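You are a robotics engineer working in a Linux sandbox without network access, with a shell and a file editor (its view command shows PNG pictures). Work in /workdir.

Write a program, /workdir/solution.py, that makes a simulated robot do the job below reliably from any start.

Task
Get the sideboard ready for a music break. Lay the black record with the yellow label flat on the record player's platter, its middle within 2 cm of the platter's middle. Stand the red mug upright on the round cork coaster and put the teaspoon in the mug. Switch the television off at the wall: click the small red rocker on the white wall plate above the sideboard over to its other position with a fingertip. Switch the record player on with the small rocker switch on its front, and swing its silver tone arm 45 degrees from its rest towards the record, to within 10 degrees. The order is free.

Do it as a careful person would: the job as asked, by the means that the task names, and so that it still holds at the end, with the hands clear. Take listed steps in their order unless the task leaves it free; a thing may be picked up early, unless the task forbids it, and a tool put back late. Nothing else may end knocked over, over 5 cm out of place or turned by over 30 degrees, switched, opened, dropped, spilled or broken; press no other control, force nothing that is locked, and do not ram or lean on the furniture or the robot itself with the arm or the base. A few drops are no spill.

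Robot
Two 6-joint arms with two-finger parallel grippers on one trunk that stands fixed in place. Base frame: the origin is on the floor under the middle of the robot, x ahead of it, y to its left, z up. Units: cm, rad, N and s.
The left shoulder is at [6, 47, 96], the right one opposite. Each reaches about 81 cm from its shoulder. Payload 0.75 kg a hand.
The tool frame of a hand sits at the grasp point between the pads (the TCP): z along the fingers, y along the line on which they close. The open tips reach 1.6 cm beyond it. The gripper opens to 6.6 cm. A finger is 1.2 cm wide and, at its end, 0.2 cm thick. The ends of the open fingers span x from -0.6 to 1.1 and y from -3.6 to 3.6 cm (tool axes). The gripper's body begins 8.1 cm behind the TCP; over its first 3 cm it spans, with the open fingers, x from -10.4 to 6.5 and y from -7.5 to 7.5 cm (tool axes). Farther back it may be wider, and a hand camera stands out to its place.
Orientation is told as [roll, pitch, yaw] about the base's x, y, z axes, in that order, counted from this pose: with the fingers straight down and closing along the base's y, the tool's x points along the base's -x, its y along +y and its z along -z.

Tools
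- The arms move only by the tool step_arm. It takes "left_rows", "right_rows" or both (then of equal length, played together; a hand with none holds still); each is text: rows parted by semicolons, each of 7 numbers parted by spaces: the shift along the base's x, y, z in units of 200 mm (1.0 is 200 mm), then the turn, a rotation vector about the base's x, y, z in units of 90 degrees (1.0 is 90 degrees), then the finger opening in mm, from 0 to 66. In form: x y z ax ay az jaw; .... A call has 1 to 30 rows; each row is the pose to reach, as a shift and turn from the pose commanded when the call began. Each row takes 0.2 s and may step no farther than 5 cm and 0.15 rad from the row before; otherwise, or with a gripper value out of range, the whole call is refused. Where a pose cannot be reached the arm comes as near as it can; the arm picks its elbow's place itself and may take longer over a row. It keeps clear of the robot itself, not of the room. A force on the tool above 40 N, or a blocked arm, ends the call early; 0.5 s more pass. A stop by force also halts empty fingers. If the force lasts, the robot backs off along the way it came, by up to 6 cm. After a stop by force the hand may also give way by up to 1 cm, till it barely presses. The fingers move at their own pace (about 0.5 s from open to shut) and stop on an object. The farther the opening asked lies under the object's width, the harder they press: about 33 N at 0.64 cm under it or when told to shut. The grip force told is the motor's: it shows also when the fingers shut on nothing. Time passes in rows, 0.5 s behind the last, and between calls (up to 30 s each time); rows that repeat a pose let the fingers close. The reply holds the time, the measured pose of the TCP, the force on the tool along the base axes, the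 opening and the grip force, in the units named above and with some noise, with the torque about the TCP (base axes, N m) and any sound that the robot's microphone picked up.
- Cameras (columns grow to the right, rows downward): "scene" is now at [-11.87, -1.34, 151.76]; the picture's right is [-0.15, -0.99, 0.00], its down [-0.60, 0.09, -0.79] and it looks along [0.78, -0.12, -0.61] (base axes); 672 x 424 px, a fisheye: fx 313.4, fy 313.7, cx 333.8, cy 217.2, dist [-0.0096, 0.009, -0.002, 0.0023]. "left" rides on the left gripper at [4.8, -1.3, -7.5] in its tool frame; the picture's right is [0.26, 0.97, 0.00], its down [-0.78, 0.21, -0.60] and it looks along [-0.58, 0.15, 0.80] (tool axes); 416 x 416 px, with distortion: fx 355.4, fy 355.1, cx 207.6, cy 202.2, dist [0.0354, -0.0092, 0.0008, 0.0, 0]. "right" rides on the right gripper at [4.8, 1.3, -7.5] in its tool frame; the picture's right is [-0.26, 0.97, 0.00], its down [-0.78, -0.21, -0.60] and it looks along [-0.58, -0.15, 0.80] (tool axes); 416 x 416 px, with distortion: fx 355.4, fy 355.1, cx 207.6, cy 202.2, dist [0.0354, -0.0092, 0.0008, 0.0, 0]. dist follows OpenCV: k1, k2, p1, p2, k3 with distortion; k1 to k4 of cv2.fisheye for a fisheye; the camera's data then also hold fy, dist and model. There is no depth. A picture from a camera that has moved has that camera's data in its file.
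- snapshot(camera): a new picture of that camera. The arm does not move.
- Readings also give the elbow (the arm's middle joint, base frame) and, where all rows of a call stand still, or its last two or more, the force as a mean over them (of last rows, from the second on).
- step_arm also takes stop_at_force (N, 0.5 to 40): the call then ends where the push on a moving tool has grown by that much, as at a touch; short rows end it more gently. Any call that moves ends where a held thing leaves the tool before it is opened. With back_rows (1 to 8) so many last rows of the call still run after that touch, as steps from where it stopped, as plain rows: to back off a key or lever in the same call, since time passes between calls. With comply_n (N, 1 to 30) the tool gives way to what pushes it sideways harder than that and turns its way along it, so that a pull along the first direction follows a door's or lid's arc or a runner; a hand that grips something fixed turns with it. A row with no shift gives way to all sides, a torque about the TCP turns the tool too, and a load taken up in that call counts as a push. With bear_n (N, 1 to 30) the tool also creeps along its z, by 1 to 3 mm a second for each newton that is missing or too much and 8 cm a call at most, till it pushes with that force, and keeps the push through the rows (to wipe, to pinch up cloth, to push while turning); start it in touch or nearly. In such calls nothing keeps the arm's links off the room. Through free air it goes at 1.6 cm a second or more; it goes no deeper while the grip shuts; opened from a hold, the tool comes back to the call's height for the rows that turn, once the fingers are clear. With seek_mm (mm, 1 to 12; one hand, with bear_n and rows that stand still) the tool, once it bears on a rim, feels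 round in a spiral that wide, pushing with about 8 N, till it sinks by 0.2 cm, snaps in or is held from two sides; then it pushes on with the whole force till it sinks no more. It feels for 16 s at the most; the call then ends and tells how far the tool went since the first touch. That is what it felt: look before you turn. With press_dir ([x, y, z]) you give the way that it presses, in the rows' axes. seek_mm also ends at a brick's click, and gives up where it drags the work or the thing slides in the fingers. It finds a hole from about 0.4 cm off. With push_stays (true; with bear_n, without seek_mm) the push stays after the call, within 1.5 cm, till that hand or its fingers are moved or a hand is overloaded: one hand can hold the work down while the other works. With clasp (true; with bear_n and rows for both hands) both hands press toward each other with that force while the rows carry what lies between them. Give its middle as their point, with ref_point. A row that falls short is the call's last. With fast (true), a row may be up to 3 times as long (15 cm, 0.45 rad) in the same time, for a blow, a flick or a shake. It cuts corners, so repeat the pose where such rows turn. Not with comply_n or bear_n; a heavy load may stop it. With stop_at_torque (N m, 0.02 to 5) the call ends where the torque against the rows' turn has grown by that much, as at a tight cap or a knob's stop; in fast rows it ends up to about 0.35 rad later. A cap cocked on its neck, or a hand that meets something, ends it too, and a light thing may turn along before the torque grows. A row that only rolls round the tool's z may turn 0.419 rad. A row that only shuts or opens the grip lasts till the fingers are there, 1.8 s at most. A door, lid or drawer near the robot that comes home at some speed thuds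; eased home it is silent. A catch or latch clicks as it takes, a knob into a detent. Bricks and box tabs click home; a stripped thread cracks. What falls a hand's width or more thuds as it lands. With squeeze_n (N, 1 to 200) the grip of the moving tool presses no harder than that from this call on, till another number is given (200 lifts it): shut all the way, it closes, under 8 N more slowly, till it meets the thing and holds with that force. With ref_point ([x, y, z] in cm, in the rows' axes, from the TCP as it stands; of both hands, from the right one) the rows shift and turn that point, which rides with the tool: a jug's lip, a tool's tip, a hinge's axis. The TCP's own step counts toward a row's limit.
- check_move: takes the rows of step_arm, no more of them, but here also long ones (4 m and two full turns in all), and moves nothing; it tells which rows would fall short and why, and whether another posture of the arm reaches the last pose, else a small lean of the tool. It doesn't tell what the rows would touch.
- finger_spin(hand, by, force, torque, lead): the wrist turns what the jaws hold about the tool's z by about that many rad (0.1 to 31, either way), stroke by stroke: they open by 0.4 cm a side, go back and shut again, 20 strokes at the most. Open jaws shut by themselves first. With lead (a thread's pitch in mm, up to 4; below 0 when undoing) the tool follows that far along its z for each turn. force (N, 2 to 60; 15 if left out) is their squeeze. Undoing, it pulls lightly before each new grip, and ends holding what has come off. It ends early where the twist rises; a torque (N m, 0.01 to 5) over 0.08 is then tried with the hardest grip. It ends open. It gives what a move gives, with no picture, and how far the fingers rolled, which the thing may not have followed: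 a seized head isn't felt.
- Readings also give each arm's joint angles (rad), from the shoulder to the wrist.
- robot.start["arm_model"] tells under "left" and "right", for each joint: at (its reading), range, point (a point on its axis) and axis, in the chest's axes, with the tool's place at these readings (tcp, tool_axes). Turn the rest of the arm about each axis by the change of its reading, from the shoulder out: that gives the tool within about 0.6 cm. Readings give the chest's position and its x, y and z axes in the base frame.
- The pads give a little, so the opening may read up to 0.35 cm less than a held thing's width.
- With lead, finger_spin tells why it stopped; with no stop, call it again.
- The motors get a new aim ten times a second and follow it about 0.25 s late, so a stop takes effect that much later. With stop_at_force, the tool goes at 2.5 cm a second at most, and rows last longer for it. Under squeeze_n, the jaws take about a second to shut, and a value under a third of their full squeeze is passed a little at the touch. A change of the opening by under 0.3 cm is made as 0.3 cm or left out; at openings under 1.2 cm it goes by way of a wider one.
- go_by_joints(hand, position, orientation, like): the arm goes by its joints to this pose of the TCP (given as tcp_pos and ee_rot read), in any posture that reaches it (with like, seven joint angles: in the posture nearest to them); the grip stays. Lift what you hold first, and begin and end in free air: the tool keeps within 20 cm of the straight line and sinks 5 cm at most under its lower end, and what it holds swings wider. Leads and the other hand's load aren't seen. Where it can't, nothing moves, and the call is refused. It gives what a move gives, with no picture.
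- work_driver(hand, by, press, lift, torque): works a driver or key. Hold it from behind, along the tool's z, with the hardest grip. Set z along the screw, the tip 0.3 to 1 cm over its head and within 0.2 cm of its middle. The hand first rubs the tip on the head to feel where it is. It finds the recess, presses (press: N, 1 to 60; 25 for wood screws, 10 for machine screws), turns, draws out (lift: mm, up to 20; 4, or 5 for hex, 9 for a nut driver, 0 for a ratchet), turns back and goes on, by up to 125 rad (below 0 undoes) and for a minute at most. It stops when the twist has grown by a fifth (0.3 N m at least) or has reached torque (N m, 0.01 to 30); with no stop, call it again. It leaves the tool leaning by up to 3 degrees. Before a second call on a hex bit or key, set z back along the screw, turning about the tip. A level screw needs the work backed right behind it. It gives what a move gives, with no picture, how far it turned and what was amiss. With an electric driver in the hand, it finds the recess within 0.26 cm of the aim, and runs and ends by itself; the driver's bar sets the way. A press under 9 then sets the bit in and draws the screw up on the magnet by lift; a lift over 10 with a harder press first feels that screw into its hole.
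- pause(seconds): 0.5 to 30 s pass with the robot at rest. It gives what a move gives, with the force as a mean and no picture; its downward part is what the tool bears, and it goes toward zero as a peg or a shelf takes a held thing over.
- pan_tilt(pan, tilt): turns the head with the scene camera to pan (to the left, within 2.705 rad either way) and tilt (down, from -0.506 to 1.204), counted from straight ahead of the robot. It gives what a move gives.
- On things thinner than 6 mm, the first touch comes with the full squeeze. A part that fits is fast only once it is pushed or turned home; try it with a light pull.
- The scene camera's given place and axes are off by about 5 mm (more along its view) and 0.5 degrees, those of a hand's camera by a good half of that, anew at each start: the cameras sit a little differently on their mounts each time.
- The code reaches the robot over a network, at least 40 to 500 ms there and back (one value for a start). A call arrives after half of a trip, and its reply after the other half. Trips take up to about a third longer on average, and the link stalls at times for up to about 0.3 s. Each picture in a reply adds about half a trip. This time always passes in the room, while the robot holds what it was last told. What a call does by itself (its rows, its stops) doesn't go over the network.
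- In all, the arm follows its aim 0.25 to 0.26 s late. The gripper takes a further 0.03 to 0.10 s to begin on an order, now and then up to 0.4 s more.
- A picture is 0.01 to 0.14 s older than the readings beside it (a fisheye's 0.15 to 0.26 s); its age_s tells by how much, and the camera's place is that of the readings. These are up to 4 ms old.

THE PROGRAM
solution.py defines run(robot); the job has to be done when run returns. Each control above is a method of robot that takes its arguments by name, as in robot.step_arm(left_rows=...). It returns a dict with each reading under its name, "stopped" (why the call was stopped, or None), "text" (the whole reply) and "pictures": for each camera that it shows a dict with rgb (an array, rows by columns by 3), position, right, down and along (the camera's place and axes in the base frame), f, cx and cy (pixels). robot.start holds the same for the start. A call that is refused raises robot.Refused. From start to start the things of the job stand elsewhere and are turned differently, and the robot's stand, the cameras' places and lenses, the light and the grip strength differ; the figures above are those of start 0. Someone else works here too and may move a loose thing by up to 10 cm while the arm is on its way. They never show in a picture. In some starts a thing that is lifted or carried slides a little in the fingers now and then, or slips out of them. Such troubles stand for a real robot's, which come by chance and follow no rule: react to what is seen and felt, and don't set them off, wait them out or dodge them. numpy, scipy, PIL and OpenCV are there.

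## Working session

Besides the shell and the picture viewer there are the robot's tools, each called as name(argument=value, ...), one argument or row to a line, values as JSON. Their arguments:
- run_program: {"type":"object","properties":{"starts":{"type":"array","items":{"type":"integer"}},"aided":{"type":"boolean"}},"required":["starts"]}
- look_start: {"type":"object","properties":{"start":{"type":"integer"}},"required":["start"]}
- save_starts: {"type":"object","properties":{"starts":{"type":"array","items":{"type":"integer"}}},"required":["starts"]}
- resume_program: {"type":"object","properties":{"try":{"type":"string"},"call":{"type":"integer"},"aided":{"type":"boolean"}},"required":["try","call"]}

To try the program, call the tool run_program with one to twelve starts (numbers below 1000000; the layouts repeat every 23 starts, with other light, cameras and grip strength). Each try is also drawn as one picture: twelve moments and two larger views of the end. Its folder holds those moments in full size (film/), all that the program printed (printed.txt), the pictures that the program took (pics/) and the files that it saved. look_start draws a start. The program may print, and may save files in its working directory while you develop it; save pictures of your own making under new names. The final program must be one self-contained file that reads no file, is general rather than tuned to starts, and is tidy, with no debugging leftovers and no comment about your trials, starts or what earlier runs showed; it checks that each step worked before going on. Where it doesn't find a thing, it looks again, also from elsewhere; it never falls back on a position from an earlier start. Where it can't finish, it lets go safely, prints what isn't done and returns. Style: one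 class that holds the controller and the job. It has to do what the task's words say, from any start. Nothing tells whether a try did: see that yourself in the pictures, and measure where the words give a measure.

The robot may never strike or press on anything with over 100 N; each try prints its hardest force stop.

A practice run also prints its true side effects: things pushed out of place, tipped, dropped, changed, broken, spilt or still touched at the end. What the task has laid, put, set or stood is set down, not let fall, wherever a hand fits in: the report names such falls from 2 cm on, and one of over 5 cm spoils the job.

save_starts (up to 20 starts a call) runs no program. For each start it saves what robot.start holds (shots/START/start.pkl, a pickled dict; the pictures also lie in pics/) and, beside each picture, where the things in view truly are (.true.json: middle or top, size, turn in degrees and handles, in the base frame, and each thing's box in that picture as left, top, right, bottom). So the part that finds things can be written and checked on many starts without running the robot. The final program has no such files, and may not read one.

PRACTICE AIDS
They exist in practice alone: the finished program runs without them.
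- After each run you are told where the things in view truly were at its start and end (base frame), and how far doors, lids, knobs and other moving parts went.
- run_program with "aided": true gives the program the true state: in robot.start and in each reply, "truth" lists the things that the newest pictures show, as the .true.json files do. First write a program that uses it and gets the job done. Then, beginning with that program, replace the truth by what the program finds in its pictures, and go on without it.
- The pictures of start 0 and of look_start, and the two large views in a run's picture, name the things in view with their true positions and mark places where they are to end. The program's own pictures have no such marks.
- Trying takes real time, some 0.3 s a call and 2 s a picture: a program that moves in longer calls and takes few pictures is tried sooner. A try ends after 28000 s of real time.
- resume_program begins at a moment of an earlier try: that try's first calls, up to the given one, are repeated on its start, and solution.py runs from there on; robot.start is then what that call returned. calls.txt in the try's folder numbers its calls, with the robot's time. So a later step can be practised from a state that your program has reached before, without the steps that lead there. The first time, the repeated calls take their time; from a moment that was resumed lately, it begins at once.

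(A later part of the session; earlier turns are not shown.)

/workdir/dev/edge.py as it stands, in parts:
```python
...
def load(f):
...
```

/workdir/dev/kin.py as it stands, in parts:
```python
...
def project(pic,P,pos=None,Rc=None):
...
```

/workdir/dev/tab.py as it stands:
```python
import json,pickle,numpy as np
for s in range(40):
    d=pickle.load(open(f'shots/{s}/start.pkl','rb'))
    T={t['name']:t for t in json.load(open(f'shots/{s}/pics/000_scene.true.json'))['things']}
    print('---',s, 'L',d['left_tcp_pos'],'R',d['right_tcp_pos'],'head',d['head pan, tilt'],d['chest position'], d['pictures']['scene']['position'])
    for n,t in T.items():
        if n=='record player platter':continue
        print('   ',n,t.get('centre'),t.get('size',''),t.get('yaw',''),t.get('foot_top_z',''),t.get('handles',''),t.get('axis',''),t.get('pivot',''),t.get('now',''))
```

View /workdir/start0/pics/000_scene.png

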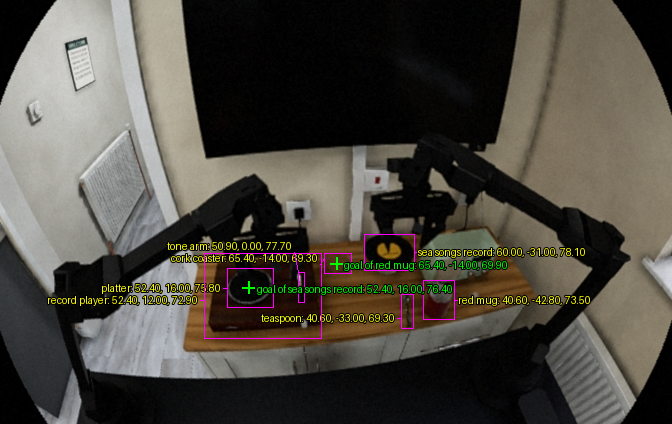

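```bash
cd /workdir/dev; cat x2.py; cat sheet.py; python -c "
import pickle,cv2,numpy as np
ims=[]
for r in ['005_start0','006_start3','006_start4','006_start5','006_start8','005_start46']:
    L=pickle.load(open(f'../runs/{r}/log.pkl','rb'))
    for n,d in L:
        if n=='snap' and 'scene' in d['pictures']:
            p=d['pictures']['scene'];print(r,p['position'],p['along']);ims.append(p['rgb'][40:300,160:540,::-1]);break
cv2.imwrite('s.png',cv2.resize(np.vstack([np.hstack(ims[i:i+2]) for i in (0,2,4)]),None,fx=2,fy=2,interpolation=cv2.INTER_CUBIC))
"; cat ../shots/0/pics/*scene*.true.json | head -c 3000
```

```text
LOG=[]
def run(robot):
    last=[robot.start]
    LOG.append(('start',robot.start))
    def rec(name,r):
        LOG.append((name,r))
        if 't' in r: last[0]=r
        return r
    def gj(h,p,R):
        s=ik(h,p,R); a0=canon(h,last[0][h+'_joint angles'])
        if not s: print('no ik',p); return False
        a=min(s,key=lambda a:np.abs(a-a0).sum())
        try: r=rec('go',robot.go_by_joints(hand=h,position=list(map(float,p)),orientation=list(map(float,rpy_of(R))),like=list(map(float,uncanon(h,a)))))
        except robot.Refused as e: print('refused',p,e); return False
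        return True
    def snap(h):
        rec('pause',robot.pause(seconds=0.5)); rec('snap',robot.snapshot(camera=h))
    robot.pan_tilt(pan=-0.15,tilt=0.85)
    gj('right',[25,-70,105],tool(-0.7,0.3)); gj('left',[25,60,105],tool(0.5,0.3))
    snap('scene')
    rng=np.random.default_rng(1)
    for h,tg,n in (('right',[(60,-25,76),(60,-8,72),(50,0,73),(65,-25,80)],26),('left',[(52,10,75),(58,-5,72),(58,-20,75)],14)):
        k=0
        while k<n:
            T=np.array(tg[k%len(tg)],float)
            p=np.array([rng.uniform(32,52),T[1]+rng.uniform(-18,18),rng.uniform(93,106)])
            if p[1]<-38: continue
            al=T-p;al/=np.linalg.norm(al)
            # camera looks at T, with a random roll
            c=np.array([-0.577,-0.152 if h=='right' else 0.152,0.803])
            R=Rot.align_vectors([al],[c])[0].as_matrix(); R=rv(al*rng.uniform(-3.14,3.14))@R
            s=ik(h,p,R)
            if not s or R[2,2]>0.05: continue
            a=min(s,key=lambda a:abs(a[3])); _,_,e,w=fk(h,a,True)
            if abs(a[3])>1.8 or abs(a[4])<0.2 or w[0]<22 or w[0]>58: continue
            k+=1
            if gj(h,p,R): snap(h)
        gj(h,[25,-70,105] if h=='right' else [25,60,105],tool(-0.7 if h=='right' else 0.5,0.3))
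    if robot.start['left_tcp_pos'][1]<0.2:
        gj('right',[40,-12,100],tool(1.2,1.57,1.57))
        for jaw in (66,0):
            robot.step_arm(right_rows='0 0 0 0 0 0 %d'%jaw)
            for p,R in (([38,-8,125],tool(-1.6,-0.1)),([28,8,103],tool(-0.9,1.0))):
                gj('left',p,R); snap('left')
    pickle.dump(LOG,open('log.pkl','wb'))
import sys,glob,cv2,numpy as np,os
def sheet(files,out,cols=3,scale=1.0,gamma=1.0):
    ims=[]
    for f in files:
        im=cv2.imread(f)
        if gamma!=1: im=(255*(im/255.)**gamma).astype(np.uint8)
        im=cv2.resize(im,None,fx=scale,fy=scale,interpolation=cv2.INTER_CUBIC if scale>1 else cv2.INTER_AREA)
        cv2.putText(im,os.path.basename(f)[:-4],(4,14),0,0.5,(0,255,0),1); ims.append(im)
    H=max(i.shape[0] for i in ims);W=max(i.shape[1] for i in ims)
    rows=(len(ims)+cols-1)//cols
    S=np.zeros((rows*H,cols*W,3),np.uint8)
    for k,i in enumerate(ims): S[k//cols*H:k//cols*H+i.shape[0],k%cols*W:k%cols*W+i.shape[1]]=i
    cv2.imwrite(out,S)
if __name__=='__main__':
    sheet(sys.argv[4:],'/workdir/dev/s.png',int(sys.argv[1]),float(sys.argv[2]),float(sys.argv[3]))
005_start0 [-12.73  -1.21 150.12] [ 0.6527 -0.099  -0.7511]
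006_start3 [-12.73  -1.22 150.13] [ 0.6536 -0.0998 -0.7503]
006_start4 [-12.74  -1.19 150.11] [ 0.6522 -0.0977 -0.7517]
006_start5 [-12.74  -1.21 150.12] [ 0.6521 -0.099  -0.7516]
006_start8 [-12.73  -1.21 150.14] [ 0.6537 -0.0995 -0.7502]
005_start46 [-12.74  -1.21 150.12] [ 0.6527 -0.099  -0.7511]
{"time_s": 0.0, "things": [{"name": "sea songs record", "centre": [60.0, -31.0, 78.1], "size": [17.2, 17.2, 0.2], "yaw": 90.0, "tilt": 0, "foot_top_z": [78.0, 78.2], "box": [364, 234, 414, 270]}, {"name": "record player platter", "top": [52.4, 16.0, 76.4], "size": [5.0, 5.0], "yaw": 90.0}, {"name": "red mug", "centre": [40.6, -42.8, 73.5], "size": [11.3, 8.0, 9.0], "yaw": -25.0, "tilt": 0, "foot_top_z": [69.0, 78.0], "handles": [[45.1, -44.9, 73.9]], "box": [423, 280, 454, 319]}, {"name": "cork coaster", "centre": [65.4, -14.0, 69.3], "size": [9.4, 9.4, 0.6], "yaw": 93.0, "tilt": 0, "foot_top_z": [69.0, 69.6], "box": [324, 253, 351, 273]}, {"name": "teaspoon", "centre": [40.6, -33.0, 69.3], "size": [2.4, 13.0, 0.7], "yaw": -102.0, "tilt": 0, "foot_top_z": [69.0, 69.7], "box": [401, 294, 413, 328]}, {"name": "television fused spur switch", "centre": [75.4, -29.3, 96.8], "handles": [[75.0, -29.3, 96.7]], "moves": "turns", "axis": [0.0, -1.0, 0.0], "pivot": [75.5, -29.3, 96.8], "now": 12.0, "shut_open": [-12.0, 12.0]}, {"name": "record player switch", "centre": [38.9, 0.0, 72.4], "handles": [[38.5, 0.0, 72.5]], "moves": "turns", "axis": [0.0, -1.0, 0.0], "pivot": [39.0, 0.0, 72.4], "now": -12.0, "shut_open": [-12.0, 12.0]}, {"name": "tone arm", "centre": [50.9, 0.0, 77.7], "handles": [[45.4, 0.0, 79.3]], "moves": "turns", "axis": [0.0, 0.0, -1.0], "pivot": [60.9, 0.0, 77.0], "now": 0.0, "shut_open": [0.0, 55.0], "box": [298, 272, 304, 302]}, {"name": "platter", "centre": [52.4,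 16.0, 75.8], "moves": "turns", "axis": [0.0, 0.0, 1.0], "pivot": [52.4, 16.0, 75.2], "now": 0.0, "shut_open": [0.0, 360.0], "box": [227, 268, 273, 307]}, {"name": "record player", "centre": [52.4, 12.0, 72.9], "size": [34.0, 26.0, 7.8], "yaw": -90.0, "tilt": 0, "foot_top_z": [69.0, 76.8], "box": [204, 253, 321, 338]}]}
```

View /workdir/dev/s.png

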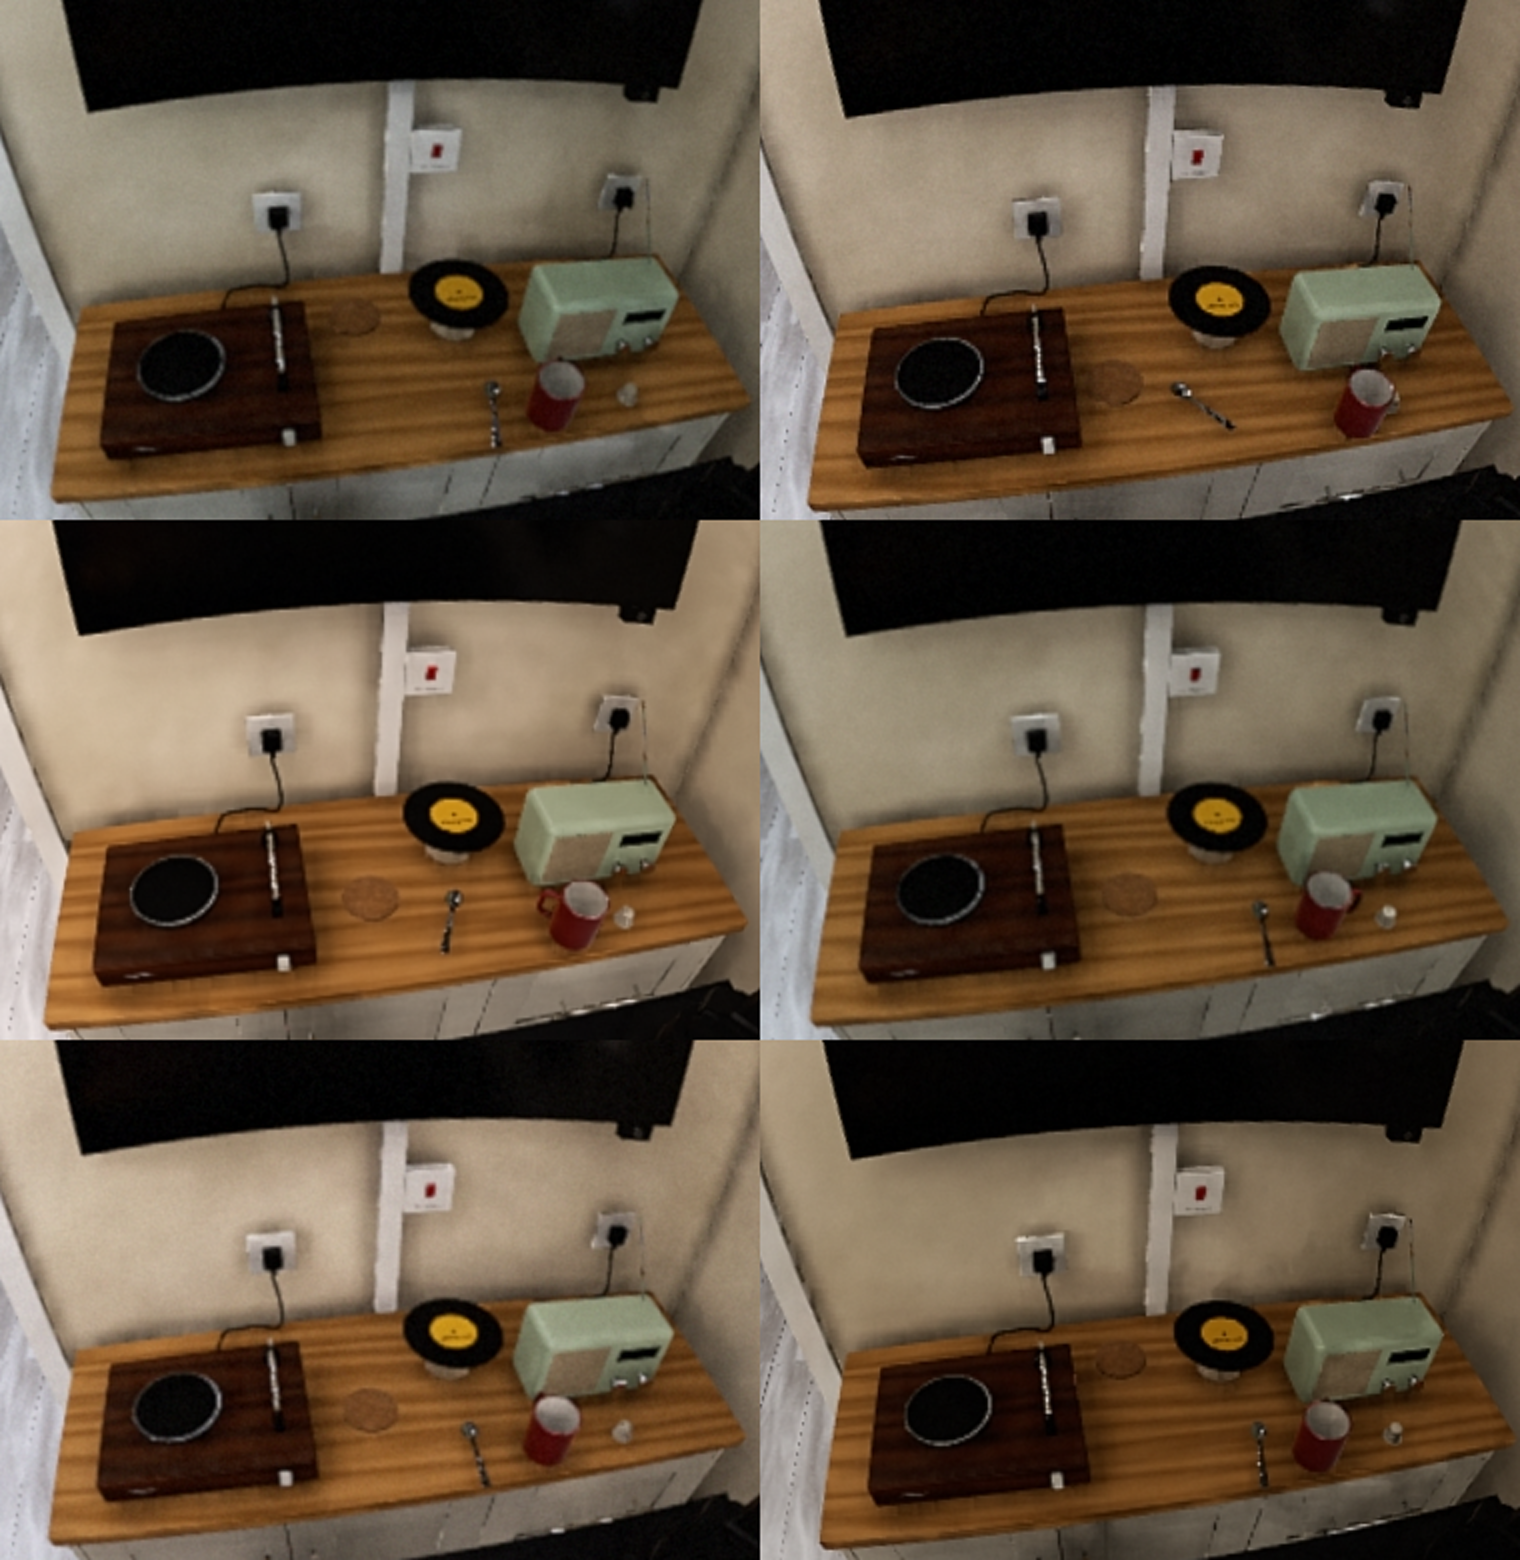

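```bash
cd /workdir/dev; cat x3.py; ls ../runs ../runs/004_start0 ../runs/004_start0/pics; python -c "
import pickle,cv2,numpy as np
ims=[]
for r in ['006_start3','006_start4','006_start8']:
    L=pickle.load(open(f'../runs/{r}/log.pkl','rb'))
    P=[list(d['pictures'].values())[0] for n,d in L if n=='snap' and 'scene' not in d['pictures']]
    for p in P[2::9][:4]: ims.append(p['rgb'][:,:,::-1])
cv2.imwrite('s.png',np.vstack([np.hstack(ims[i:i+4]) for i in (0,4,8)]))
"; python tab.py | head -30
```

```text
LOG=[]
def run(robot):
    last=[robot.start]
    def gj(h,p,R):
        s=ik(h,p,R); a0=canon(h,last[0][h+'_joint angles'])
        if not s: print('no ik',p); return False
        a=min(s,key=lambda a:np.abs(a-a0).sum())
        try: last[0]=robot.go_by_joints(hand=h,position=list(map(float,p)),orientation=list(map(float,rpy_of(R))),like=list(map(float,uncanon(h,a))))
        except robot.Refused as e: print('refused',p,e); return False
        return True
    gj('left',[25,60,105],tool(0.5,0.3))
    robot.pan_tilt(pan=-0.9,tilt=0.35)
    for p,R in [([25,-22,138],tool(0.9,1.57,r)) for r in (0,0.6,1.57,2.2,2.9)]+[([8,-25,138],tool(2.3,2.0,0))]:
        if gj('right',p,R):
            last[0]=robot.pause(seconds=0.5);LOG.append((last[0],robot.snapshot(camera='scene')['pictures']['scene']))
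    pickle.dump(LOG,open('log.pkl','wb'))
../runs:
003_start0
004_start0
005_start0
005_start23
005_start46
006_start3
006_start4
006_start5
006_start8
007_start3

../runs/004_start0:
calls.txt
film
film.png
log.pkl
pics
printed.txt
solution.py

../runs/004_start0/pics:
000_left.json
000_left.png
000_right.json
000_right.png
000_scene.json
000_scene.png
005_scene.json
005_scene.png
008_right.json
008_right.png
011_right.json
011_right.png
013_right.json
013_right.png
016_right.json
016_right.png
018_right.json
018_right.png
021_right.json
021_right.png
025_left.json
025_left.png
027_left.json
027_left.png
029_left.json
029_left.png
032_left.json
032_left.png
034_left.json
034_left.pngTraceback (most recent call last):
  File "/workdir/dev/tab.py", line 3, in <module>
    d=pickle.load(open(f'shots/{s}/start.pkl','rb'))
                  ~~~~^^^^^^^^^^^^^^^^^^^^^^^^^^^^^
FileNotFoundError: [Errno 2] No such file or directory: 'shots/0/start.pkl'
```

View /workdir/dev/s.png

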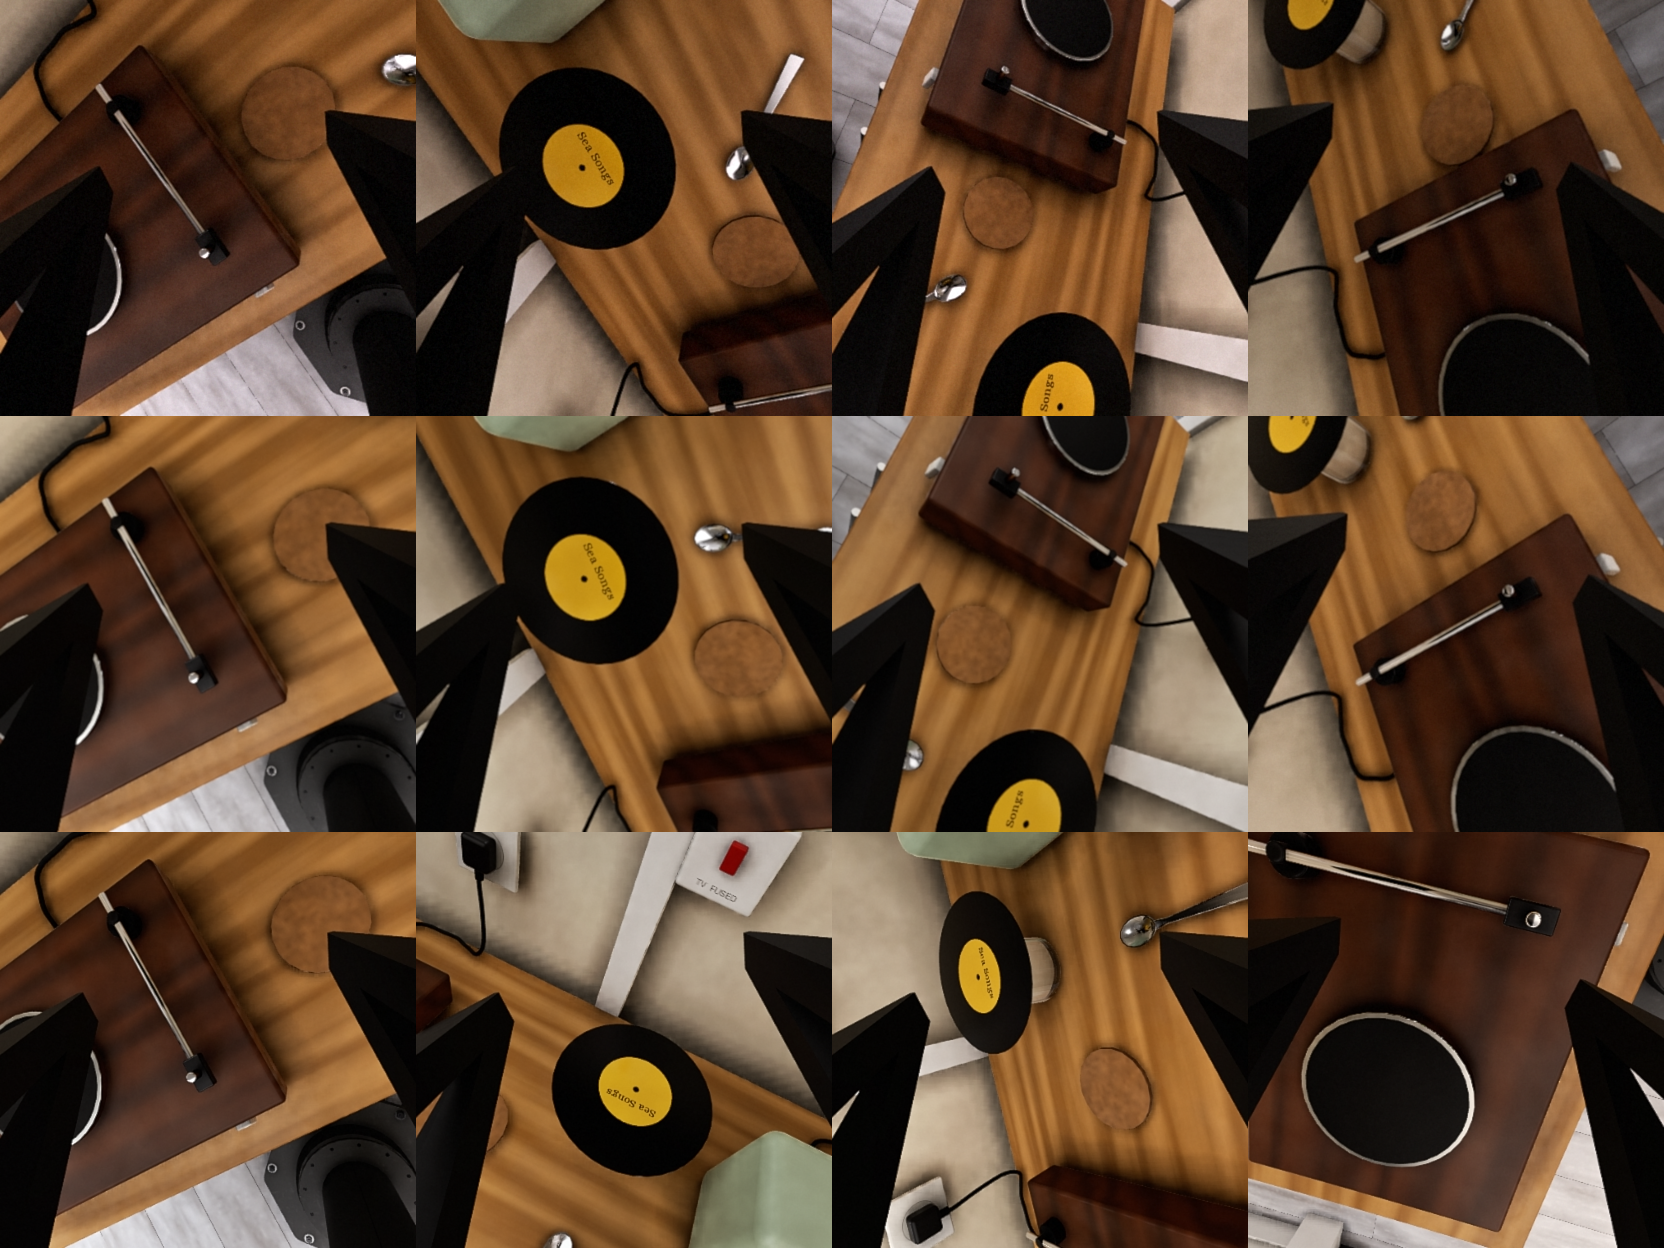

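```bash
cd /workdir; python dev/tab.py | head -23; cd dev; cat > c1.py <<'E'
from kin import *
import json,glob
np.set_printoptions(precision=2,suppress=True,linewidth=200)
S={}
for s in range(40):
    d=pickle.load(open(f'../shots/{s}/start.pkl','rb'));p=d['pictures']['scene'];rgb=p['rgb'].astype(float)
    T={t['name']:t for t in json.load(open(glob.glob(f'../shots/{s}/pics/*scene*.true.json')[0]))['things']}
    o=np.array(T['record player']['centre'])-[52.4,12,72.9] if 'record player' in T else None
    if o is None: continue
    hsv=cv2.cvtColor(p['rgb'],cv2.COLOR_RGB2HSV);wood=np.median(rgb[(hsv[...,0]>8)&(hsv[...,0]<25)&(hsv[...,1]>130)&(hsv[...,2]>60)],0)
    S.setdefault('wood',[]).append(wood)
    def at(n,P,r=1):
        u,v=np.round(project(p,np.array(P,float))[0]).astype(int);c=np.median(rgb[v-r:v+r+1,u-r:u+r+1].reshape(-1,3),0)
        if c.max()>38 or n in('rec',): S.setdefault(n,[]).append(c)
    at('label',o+[61,-31,78.2]);at('rec',o+[60,-24.5,78.2]);at('player',o+[42,10,75]);at('radio',o+[54,-56,83]);at('wall',o+[77.4,-45,100]);at('plate',o+[76,-32,97])
    if 'red mug' in T: m=np.array(T['red mug']['centre']);at('mug',m+[-4,1,0]);at('in',m+[0,0,4.5])
    if 'cork coaster' in T: at('cork',T['cork coaster']['centre'],2)
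for n,c in S.items():
    c=np.array(c);f=np.c_[c.mean(1),(c[:,0]-c[:,1])/(c[:,0]+c[:,1]+10),(c[:,1]-c[:,2])/(c[:,1]+c[:,2]+10)]
    print(n,len(c),np.median(c,0),'pct5/50/95 lum',np.percentile(f[:,0],[5,50,95]).round(),'rg',np.percentile(f[:,1],[5,50,95]),'gb',np.percentile(f[:,2],[5,50,95]))
print(np.array(S['wood']).min(0),np.array(S['wood']).max(0))
E
python c1.py
```

```text
--- 0 L [28.56, 5.09, 106.03] R [28.03, -21.67, 112.4] head [-0.15, 0.658] [-0.01, -0.0, 96.01] [-11.87  -1.34 151.76]
    sea songs record [60.0, -31.0, 78.1] [17.2, 17.2, 0.2] 90.0 [78.0, 78.2]    
    red mug [40.6, -42.8, 73.5] [11.3, 8.0, 9.0] -25.0 [69.0, 78.0] [[45.1, -44.9, 73.9]]   
    cork coaster [65.4, -14.0, 69.3] [9.4, 9.4, 0.6] 93.0 [69.0, 69.6]    
    teaspoon [40.6, -33.0, 69.3] [2.4, 13.0, 0.7] -102.0 [69.0, 69.7]    
    television fused spur switch [75.4, -29.3, 96.8]    [[75.0, -29.3, 96.7]] [0.0, -1.0, 0.0] [75.5, -29.3, 96.8] 12.0
    record player switch [38.9, 0.0, 72.4]    [[38.5, 0.0, 72.5]] [0.0, -1.0, 0.0] [39.0, 0.0, 72.4] -12.0
    tone arm [50.9, 0.0, 77.7]    [[45.4, 0.0, 79.3]] [0.0, 0.0, -1.0] [60.9, 0.0, 77.0] 0.0
    platter [52.4, 16.0, 75.8]     [0.0, 0.0, 1.0] [52.4, 16.0, 75.2] 0.0
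    record player [52.4, 12.0, 72.9] [34.0, 26.0, 7.8] -90.0 [69.0, 76.8]    
--- 1 L [28.41, 6.02, 106.13] R [31.79, -27.27, 112.35] head [-0.157, 0.866] [-0.01, -0.01, 96.0] [-12.83  -1.25 149.99]
    sea songs record [65.0, -36.0, 78.1] [17.2, 17.2, 0.2] 90.0 [78.0, 78.2]    
    red mug [48.8, -35.6, 73.5] [11.3, 8.0, 9.0] -68.0 [69.0, 78.0] [[50.7, -40.2, 73.9]]   
    cork coaster [61.9, -19.8, 69.3] [9.4, 9.4, 0.6] 51.0 [69.0, 69.6]    
    teaspoon [45.6, -20.9, 69.3] [2.4, 13.0, 0.7] -75.0 [69.0, 69.7]    
    record player switch [43.9, -5.0, 72.4]    [[43.5, -5.0, 72.5]] [0.0, -1.0, 0.0] [44.0, -5.0, 72.4] -12.0
    tone arm [55.9, -5.0, 77.7]    [[50.4, -5.0, 79.3]] [0.0, 0.0, -1.0] [65.9, -5.0, 77.0] 0.0
    platter [57.4, 11.0, 75.8]     [0.0, 0.0, 1.0] [57.4, 11.0, 75.2] 0.0
    record player [57.4, 7.0, 72.9] [34.0, 26.0, 7.8] -90.0 [69.0, 76.8]    
--- 2 L [31.16, 16.86, 106.23] R [35.15, -68.82, 104.83] head [-0.25, 0.995] [-0.01, -0.01, 96.0] [-13.73  -1.78 149.02]
    sea songs record [60.0, -11.0, 78.1] [17.2, 17.2, 0.2] 90.0 [78.0, 78.2]    
    red mug [38.6, -29.3, 73.5] [11.3, 8.0, 9.0] -176.0 [69.0, 78.0] [[33.6, -29.6, 73.9]]   
    cork coaster [62.3, 8.1, 69.3] [9.4, 9.4, 0.6] 82.0 [69.0, 69.6]    
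wood 35 [103.  66.  28.] pct5/50/95 lum [57. 66. 91.] rg [0.18 0.2  0.22] gb [0.34 0.36 0.39]
label 35 [161. 115.  22.] pct5/50/95 lum [ 85.  99. 134.] rg [0.13 0.16 0.18] gb [0.58 0.65 0.77]
rec 35 [6. 5. 4.] pct5/50/95 lum [ 3.  5. 10.] rg [-0.05  0.06  0.11] gb [-0.05  0.06  0.12]
radio 35 [112. 122.  98.] pct5/50/95 lum [ 93. 111. 151.] rg [-0.07 -0.04 -0.01] gb [0.08 0.11 0.13]
plate 30 [159.  153.5 142.5] pct5/50/95 lum [131. 153. 198.] rg [-0.01  0.01  0.04] gb [-0.    0.03  0.06]
mug 32 [61.5 14.5 10.5] pct5/50/95 lum [19. 29. 43.] rg [0.33 0.55 0.65] gb [-0.01  0.08  0.42]
in 35 [107. 103.  94.] pct5/50/95 lum [ 76. 102. 137.] rg [-0.01  0.02  0.06] gb [0.03 0.05 0.08]
cork 35 [92. 56. 26.] pct5/50/95 lum [49. 58. 84.] rg [0.19 0.22 0.24] gb [0.29 0.33 0.36]
player 17 [47. 22. 11.] pct5/50/95 lum [21. 26. 38.] rg [0.25 0.29 0.35] gb [0.17 0.26 0.34]
wall 13 [157. 143. 117.] pct5/50/95 lum [ 81. 140. 175.] rg [0.01 0.04 0.07] gb [0.05 0.08 0.12]
[87. 56. 22.] [152. 107.  50.]Traceback (most recent call last):
  File "/workdir/dev/tab.py", line 8, in <module>
    print('   ',n,t.get('centre'),t.get('size',''),t.get('yaw',''),t.get('foot_top_z',''),t.get('handles',''),t.get('axis',''),t.get('pivot',''),t.get('now',''))
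    ~~~~~^^^^^^^^^^^^^^^^^^^^^^^^^^^^^^^^^^^^^^^^^^^^^^^^^^^^^^^^^^^^^^^^^^^^^^^^^^^^^^^^^^^^^^^^^^^^^^^^^^^^^^^^^^^^^^^^^^^^^^^^^^^^^^^^^^^^^^^^^^^^^^^^^^^^^^^^
BrokenPipeError: [Errno 32] Broken pipe
```

```bash
cd /workdir/dev; cat > c2.py <<'E'
from kin import *
import json,glob
rows=[]
for r in ['005_start0','006_start3','006_start4','006_start8']:
    L=pickle.load(open(f'../runs/{r}/log.pkl','rb'))
    p=[d['pictures']['scene'] for n,d in L if n=='snap' and 'scene' in d['pictures']][0]
    X,Y=np.meshgrid(np.arange(80,30,-.25),np.arange(5,-65,-.25),indexing='ij')
    uv=project(p,np.c_[X.ravel(),Y.ravel(),np.full(X.size,69.3)]).astype(np.float32).reshape(*X.shape,2)
    c=cv2.remap(cv2.GaussianBlur(p['rgb'].astype(np.float32),(0,0),.8),uv,None,cv2.INTER_LINEAR)
    R,G,B=c.transpose(2,0,1);rg=(R-G)/(R+G+10);gb=(G-B)/(G+B+10);lum=np.log(c.mean(2)+10)
    hue=(G-B)/(R-B+5)
    f=lambda a,lo,hi:np.dstack([np.clip((a-lo)/(hi-lo),0,1)*255]*3)
    rows.append(np.hstack([c[:,:,::-1],f(rg,.1,.3),f(gb,.2,.45),f(hue,.35,.6),f(lum,3.6,5)]))
cv2.imwrite('s.png',np.vstack(rows).astype(np.uint8))
seen={}
for s in range(40):
    T={t['name']:t for t in json.load(open(glob.glob(f'../shots/{s}/pics/*scene*.true.json')[0]))['things']}
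    for f in glob.glob(f'../shots/{s}/pics/*.true.json'):
        for t in json.load(open(f))['things']: seen.setdefault(s%23,{}).setdefault(t['name'],t)
pickle.dump(seen,open('layouts.pkl','wb'))
for s,T in sorted(seen.items()):
    print(s,*[(n[-7:],T[n]['centre'][:2],T[n].get('yaw')) if n in T else n+' ?' for n in('sea songs record','red mug','cork coaster','teaspoon')])
E
python c2.py | tr -d "'(),"
```

```text
0  record [60.0 -31.0] 90.0 red mug [40.6 -42.8] -25.0 coaster [65.4 -14.0] 93.0 easpoon [40.6 -33.0] -102.0
1  record [65.0 -36.0] 90.0 red mug [48.8 -35.6] -68.0 coaster [61.9 -19.8] 51.0 easpoon [45.6 -20.9] -75.0
2  record [60.0 -11.0] 90.0 red mug [38.6 -29.3] -176.0 coaster [62.3 8.1] 82.0 easpoon [44.4 -7.4] 23.0
3  record [60.0 -31.0] 90.0 red mug [39.5 -50.4] -7.0 coaster [51.9 -11.9] 4.0 easpoon [44.8 -25.1] -52.0
4  record [60.0 -31.0] 90.0 red mug [40.2 -45.8] 53.0 coaster [51.6 -15.5] -157.0 easpoon [44.8 -27.3] -113.0
5  record [60.0 -31.0] 90.0 red mug [41.5 -46.3] -91.0 coaster [52.3 -14.7] 147.0 easpoon [40.9 -35.1] -98.0
6  record [65.0 -31.0] 90.0 red mug [46.8 -41.7] -88.0 coaster [58.3 -15.3] 39.0 easpoon [45.8 -26.6] 3.0
7  record [65.0 -31.0] 90.0 red mug [45.0 -46.4] -134.0 coaster [63.4 -13.6] -66.0 easpoon [45.8 -29.2] 39.0
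8  record [60.0 -31.0] 90.0 red mug [41.3 -42.5] 1.0 coaster [52.4 -15.5] 5.0 easpoon [40.5 -30.7] -91.0
9  record [60.0 -31.0] 90.0 red mug [39.6 -32.1] 146.0 coaster [60.6 -19.1] -73.0 easpoon [45.3 -13.6] 64.0
10  record [60.0 -31.0] 90.0 red mug [38.3 -47.8] -85.0 coaster [62.8 -12.9] -135.0 easpoon [47.6 -24.4] 179.0
11  record [60.0 -31.0] 90.0 red mug [37.5 -47.3] -94.0 coaster [65.6 -13.1] 48.0 easpoon [38.3 -26.5] -146.0
12  record [60.0 -31.0] 90.0 red mug [39.3 -45.4] -165.0 coaster [57.6 -20.3] 99.0 easpoon [44.3 -21.1] 82.0
13  record [60.0 -31.0] 90.0 red mug [43.5 -35.1] -172.0 coaster [63.3 -13.8] 9.0 easpoon [45.4 -24.9] 118.0
14  record [60.0 -31.0] 90.0 red mug [39.6 -43.2] -21.0 coaster [61.7 -17.4] 122.0 easpoon [48.1 -16.0] -174.0
15  record [65.0 -31.0] 90.0 red mug [46.1 -46.2] -166.0 coaster [63.1 -12.6] 7.0 easpoon [43.0 -31.4] -151.0
16  record [60.0 -31.0] 90.0 red mug [38.1 -47.0] -98.0 coaster [56.4 -16.7] -161.0 easpoon [46.1 -27.2] 13.0
17  record [60.0 -26.0] 90.0 red mug [39.8 -32.9] -42.0 coaster [65.1 -12.8] -151.0 easpoon [46.5 -16.3] -128.0
18  record [60.0 -31.0] 90.0 red mug [40.8 -42.4] -164.0 coaster [66.8 -19.6] -73.0 easpoon [40.2 -19.2] -39.0
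19  record [60.0 -31.0] 90.0 red mug [40.3 -43.9] -121.0 coaster [62.7 -18.1] 73.0 easpoon [40.3 -16.5] 14.0
20  record [65.0 -31.0] 90.0 red mug [45.6 -38.8] 104.0 coaster [59.4 -18.6] -70.0 easpoon [44.7 -22.4] 142.0
21  record [60.0 -26.0] 90.0 red mug [39.4 -40.4] -47.0 coaster [59.7 -14.9] -176.0 easpoon [44.6 -20.7] -137.0
22  record [60.0 -26.0] 90.0 red mug [40.0 -38.9] 113.0 coaster [52.3 -7.4] 75.0 easpoon [47.3 -23.1] 71.0
```

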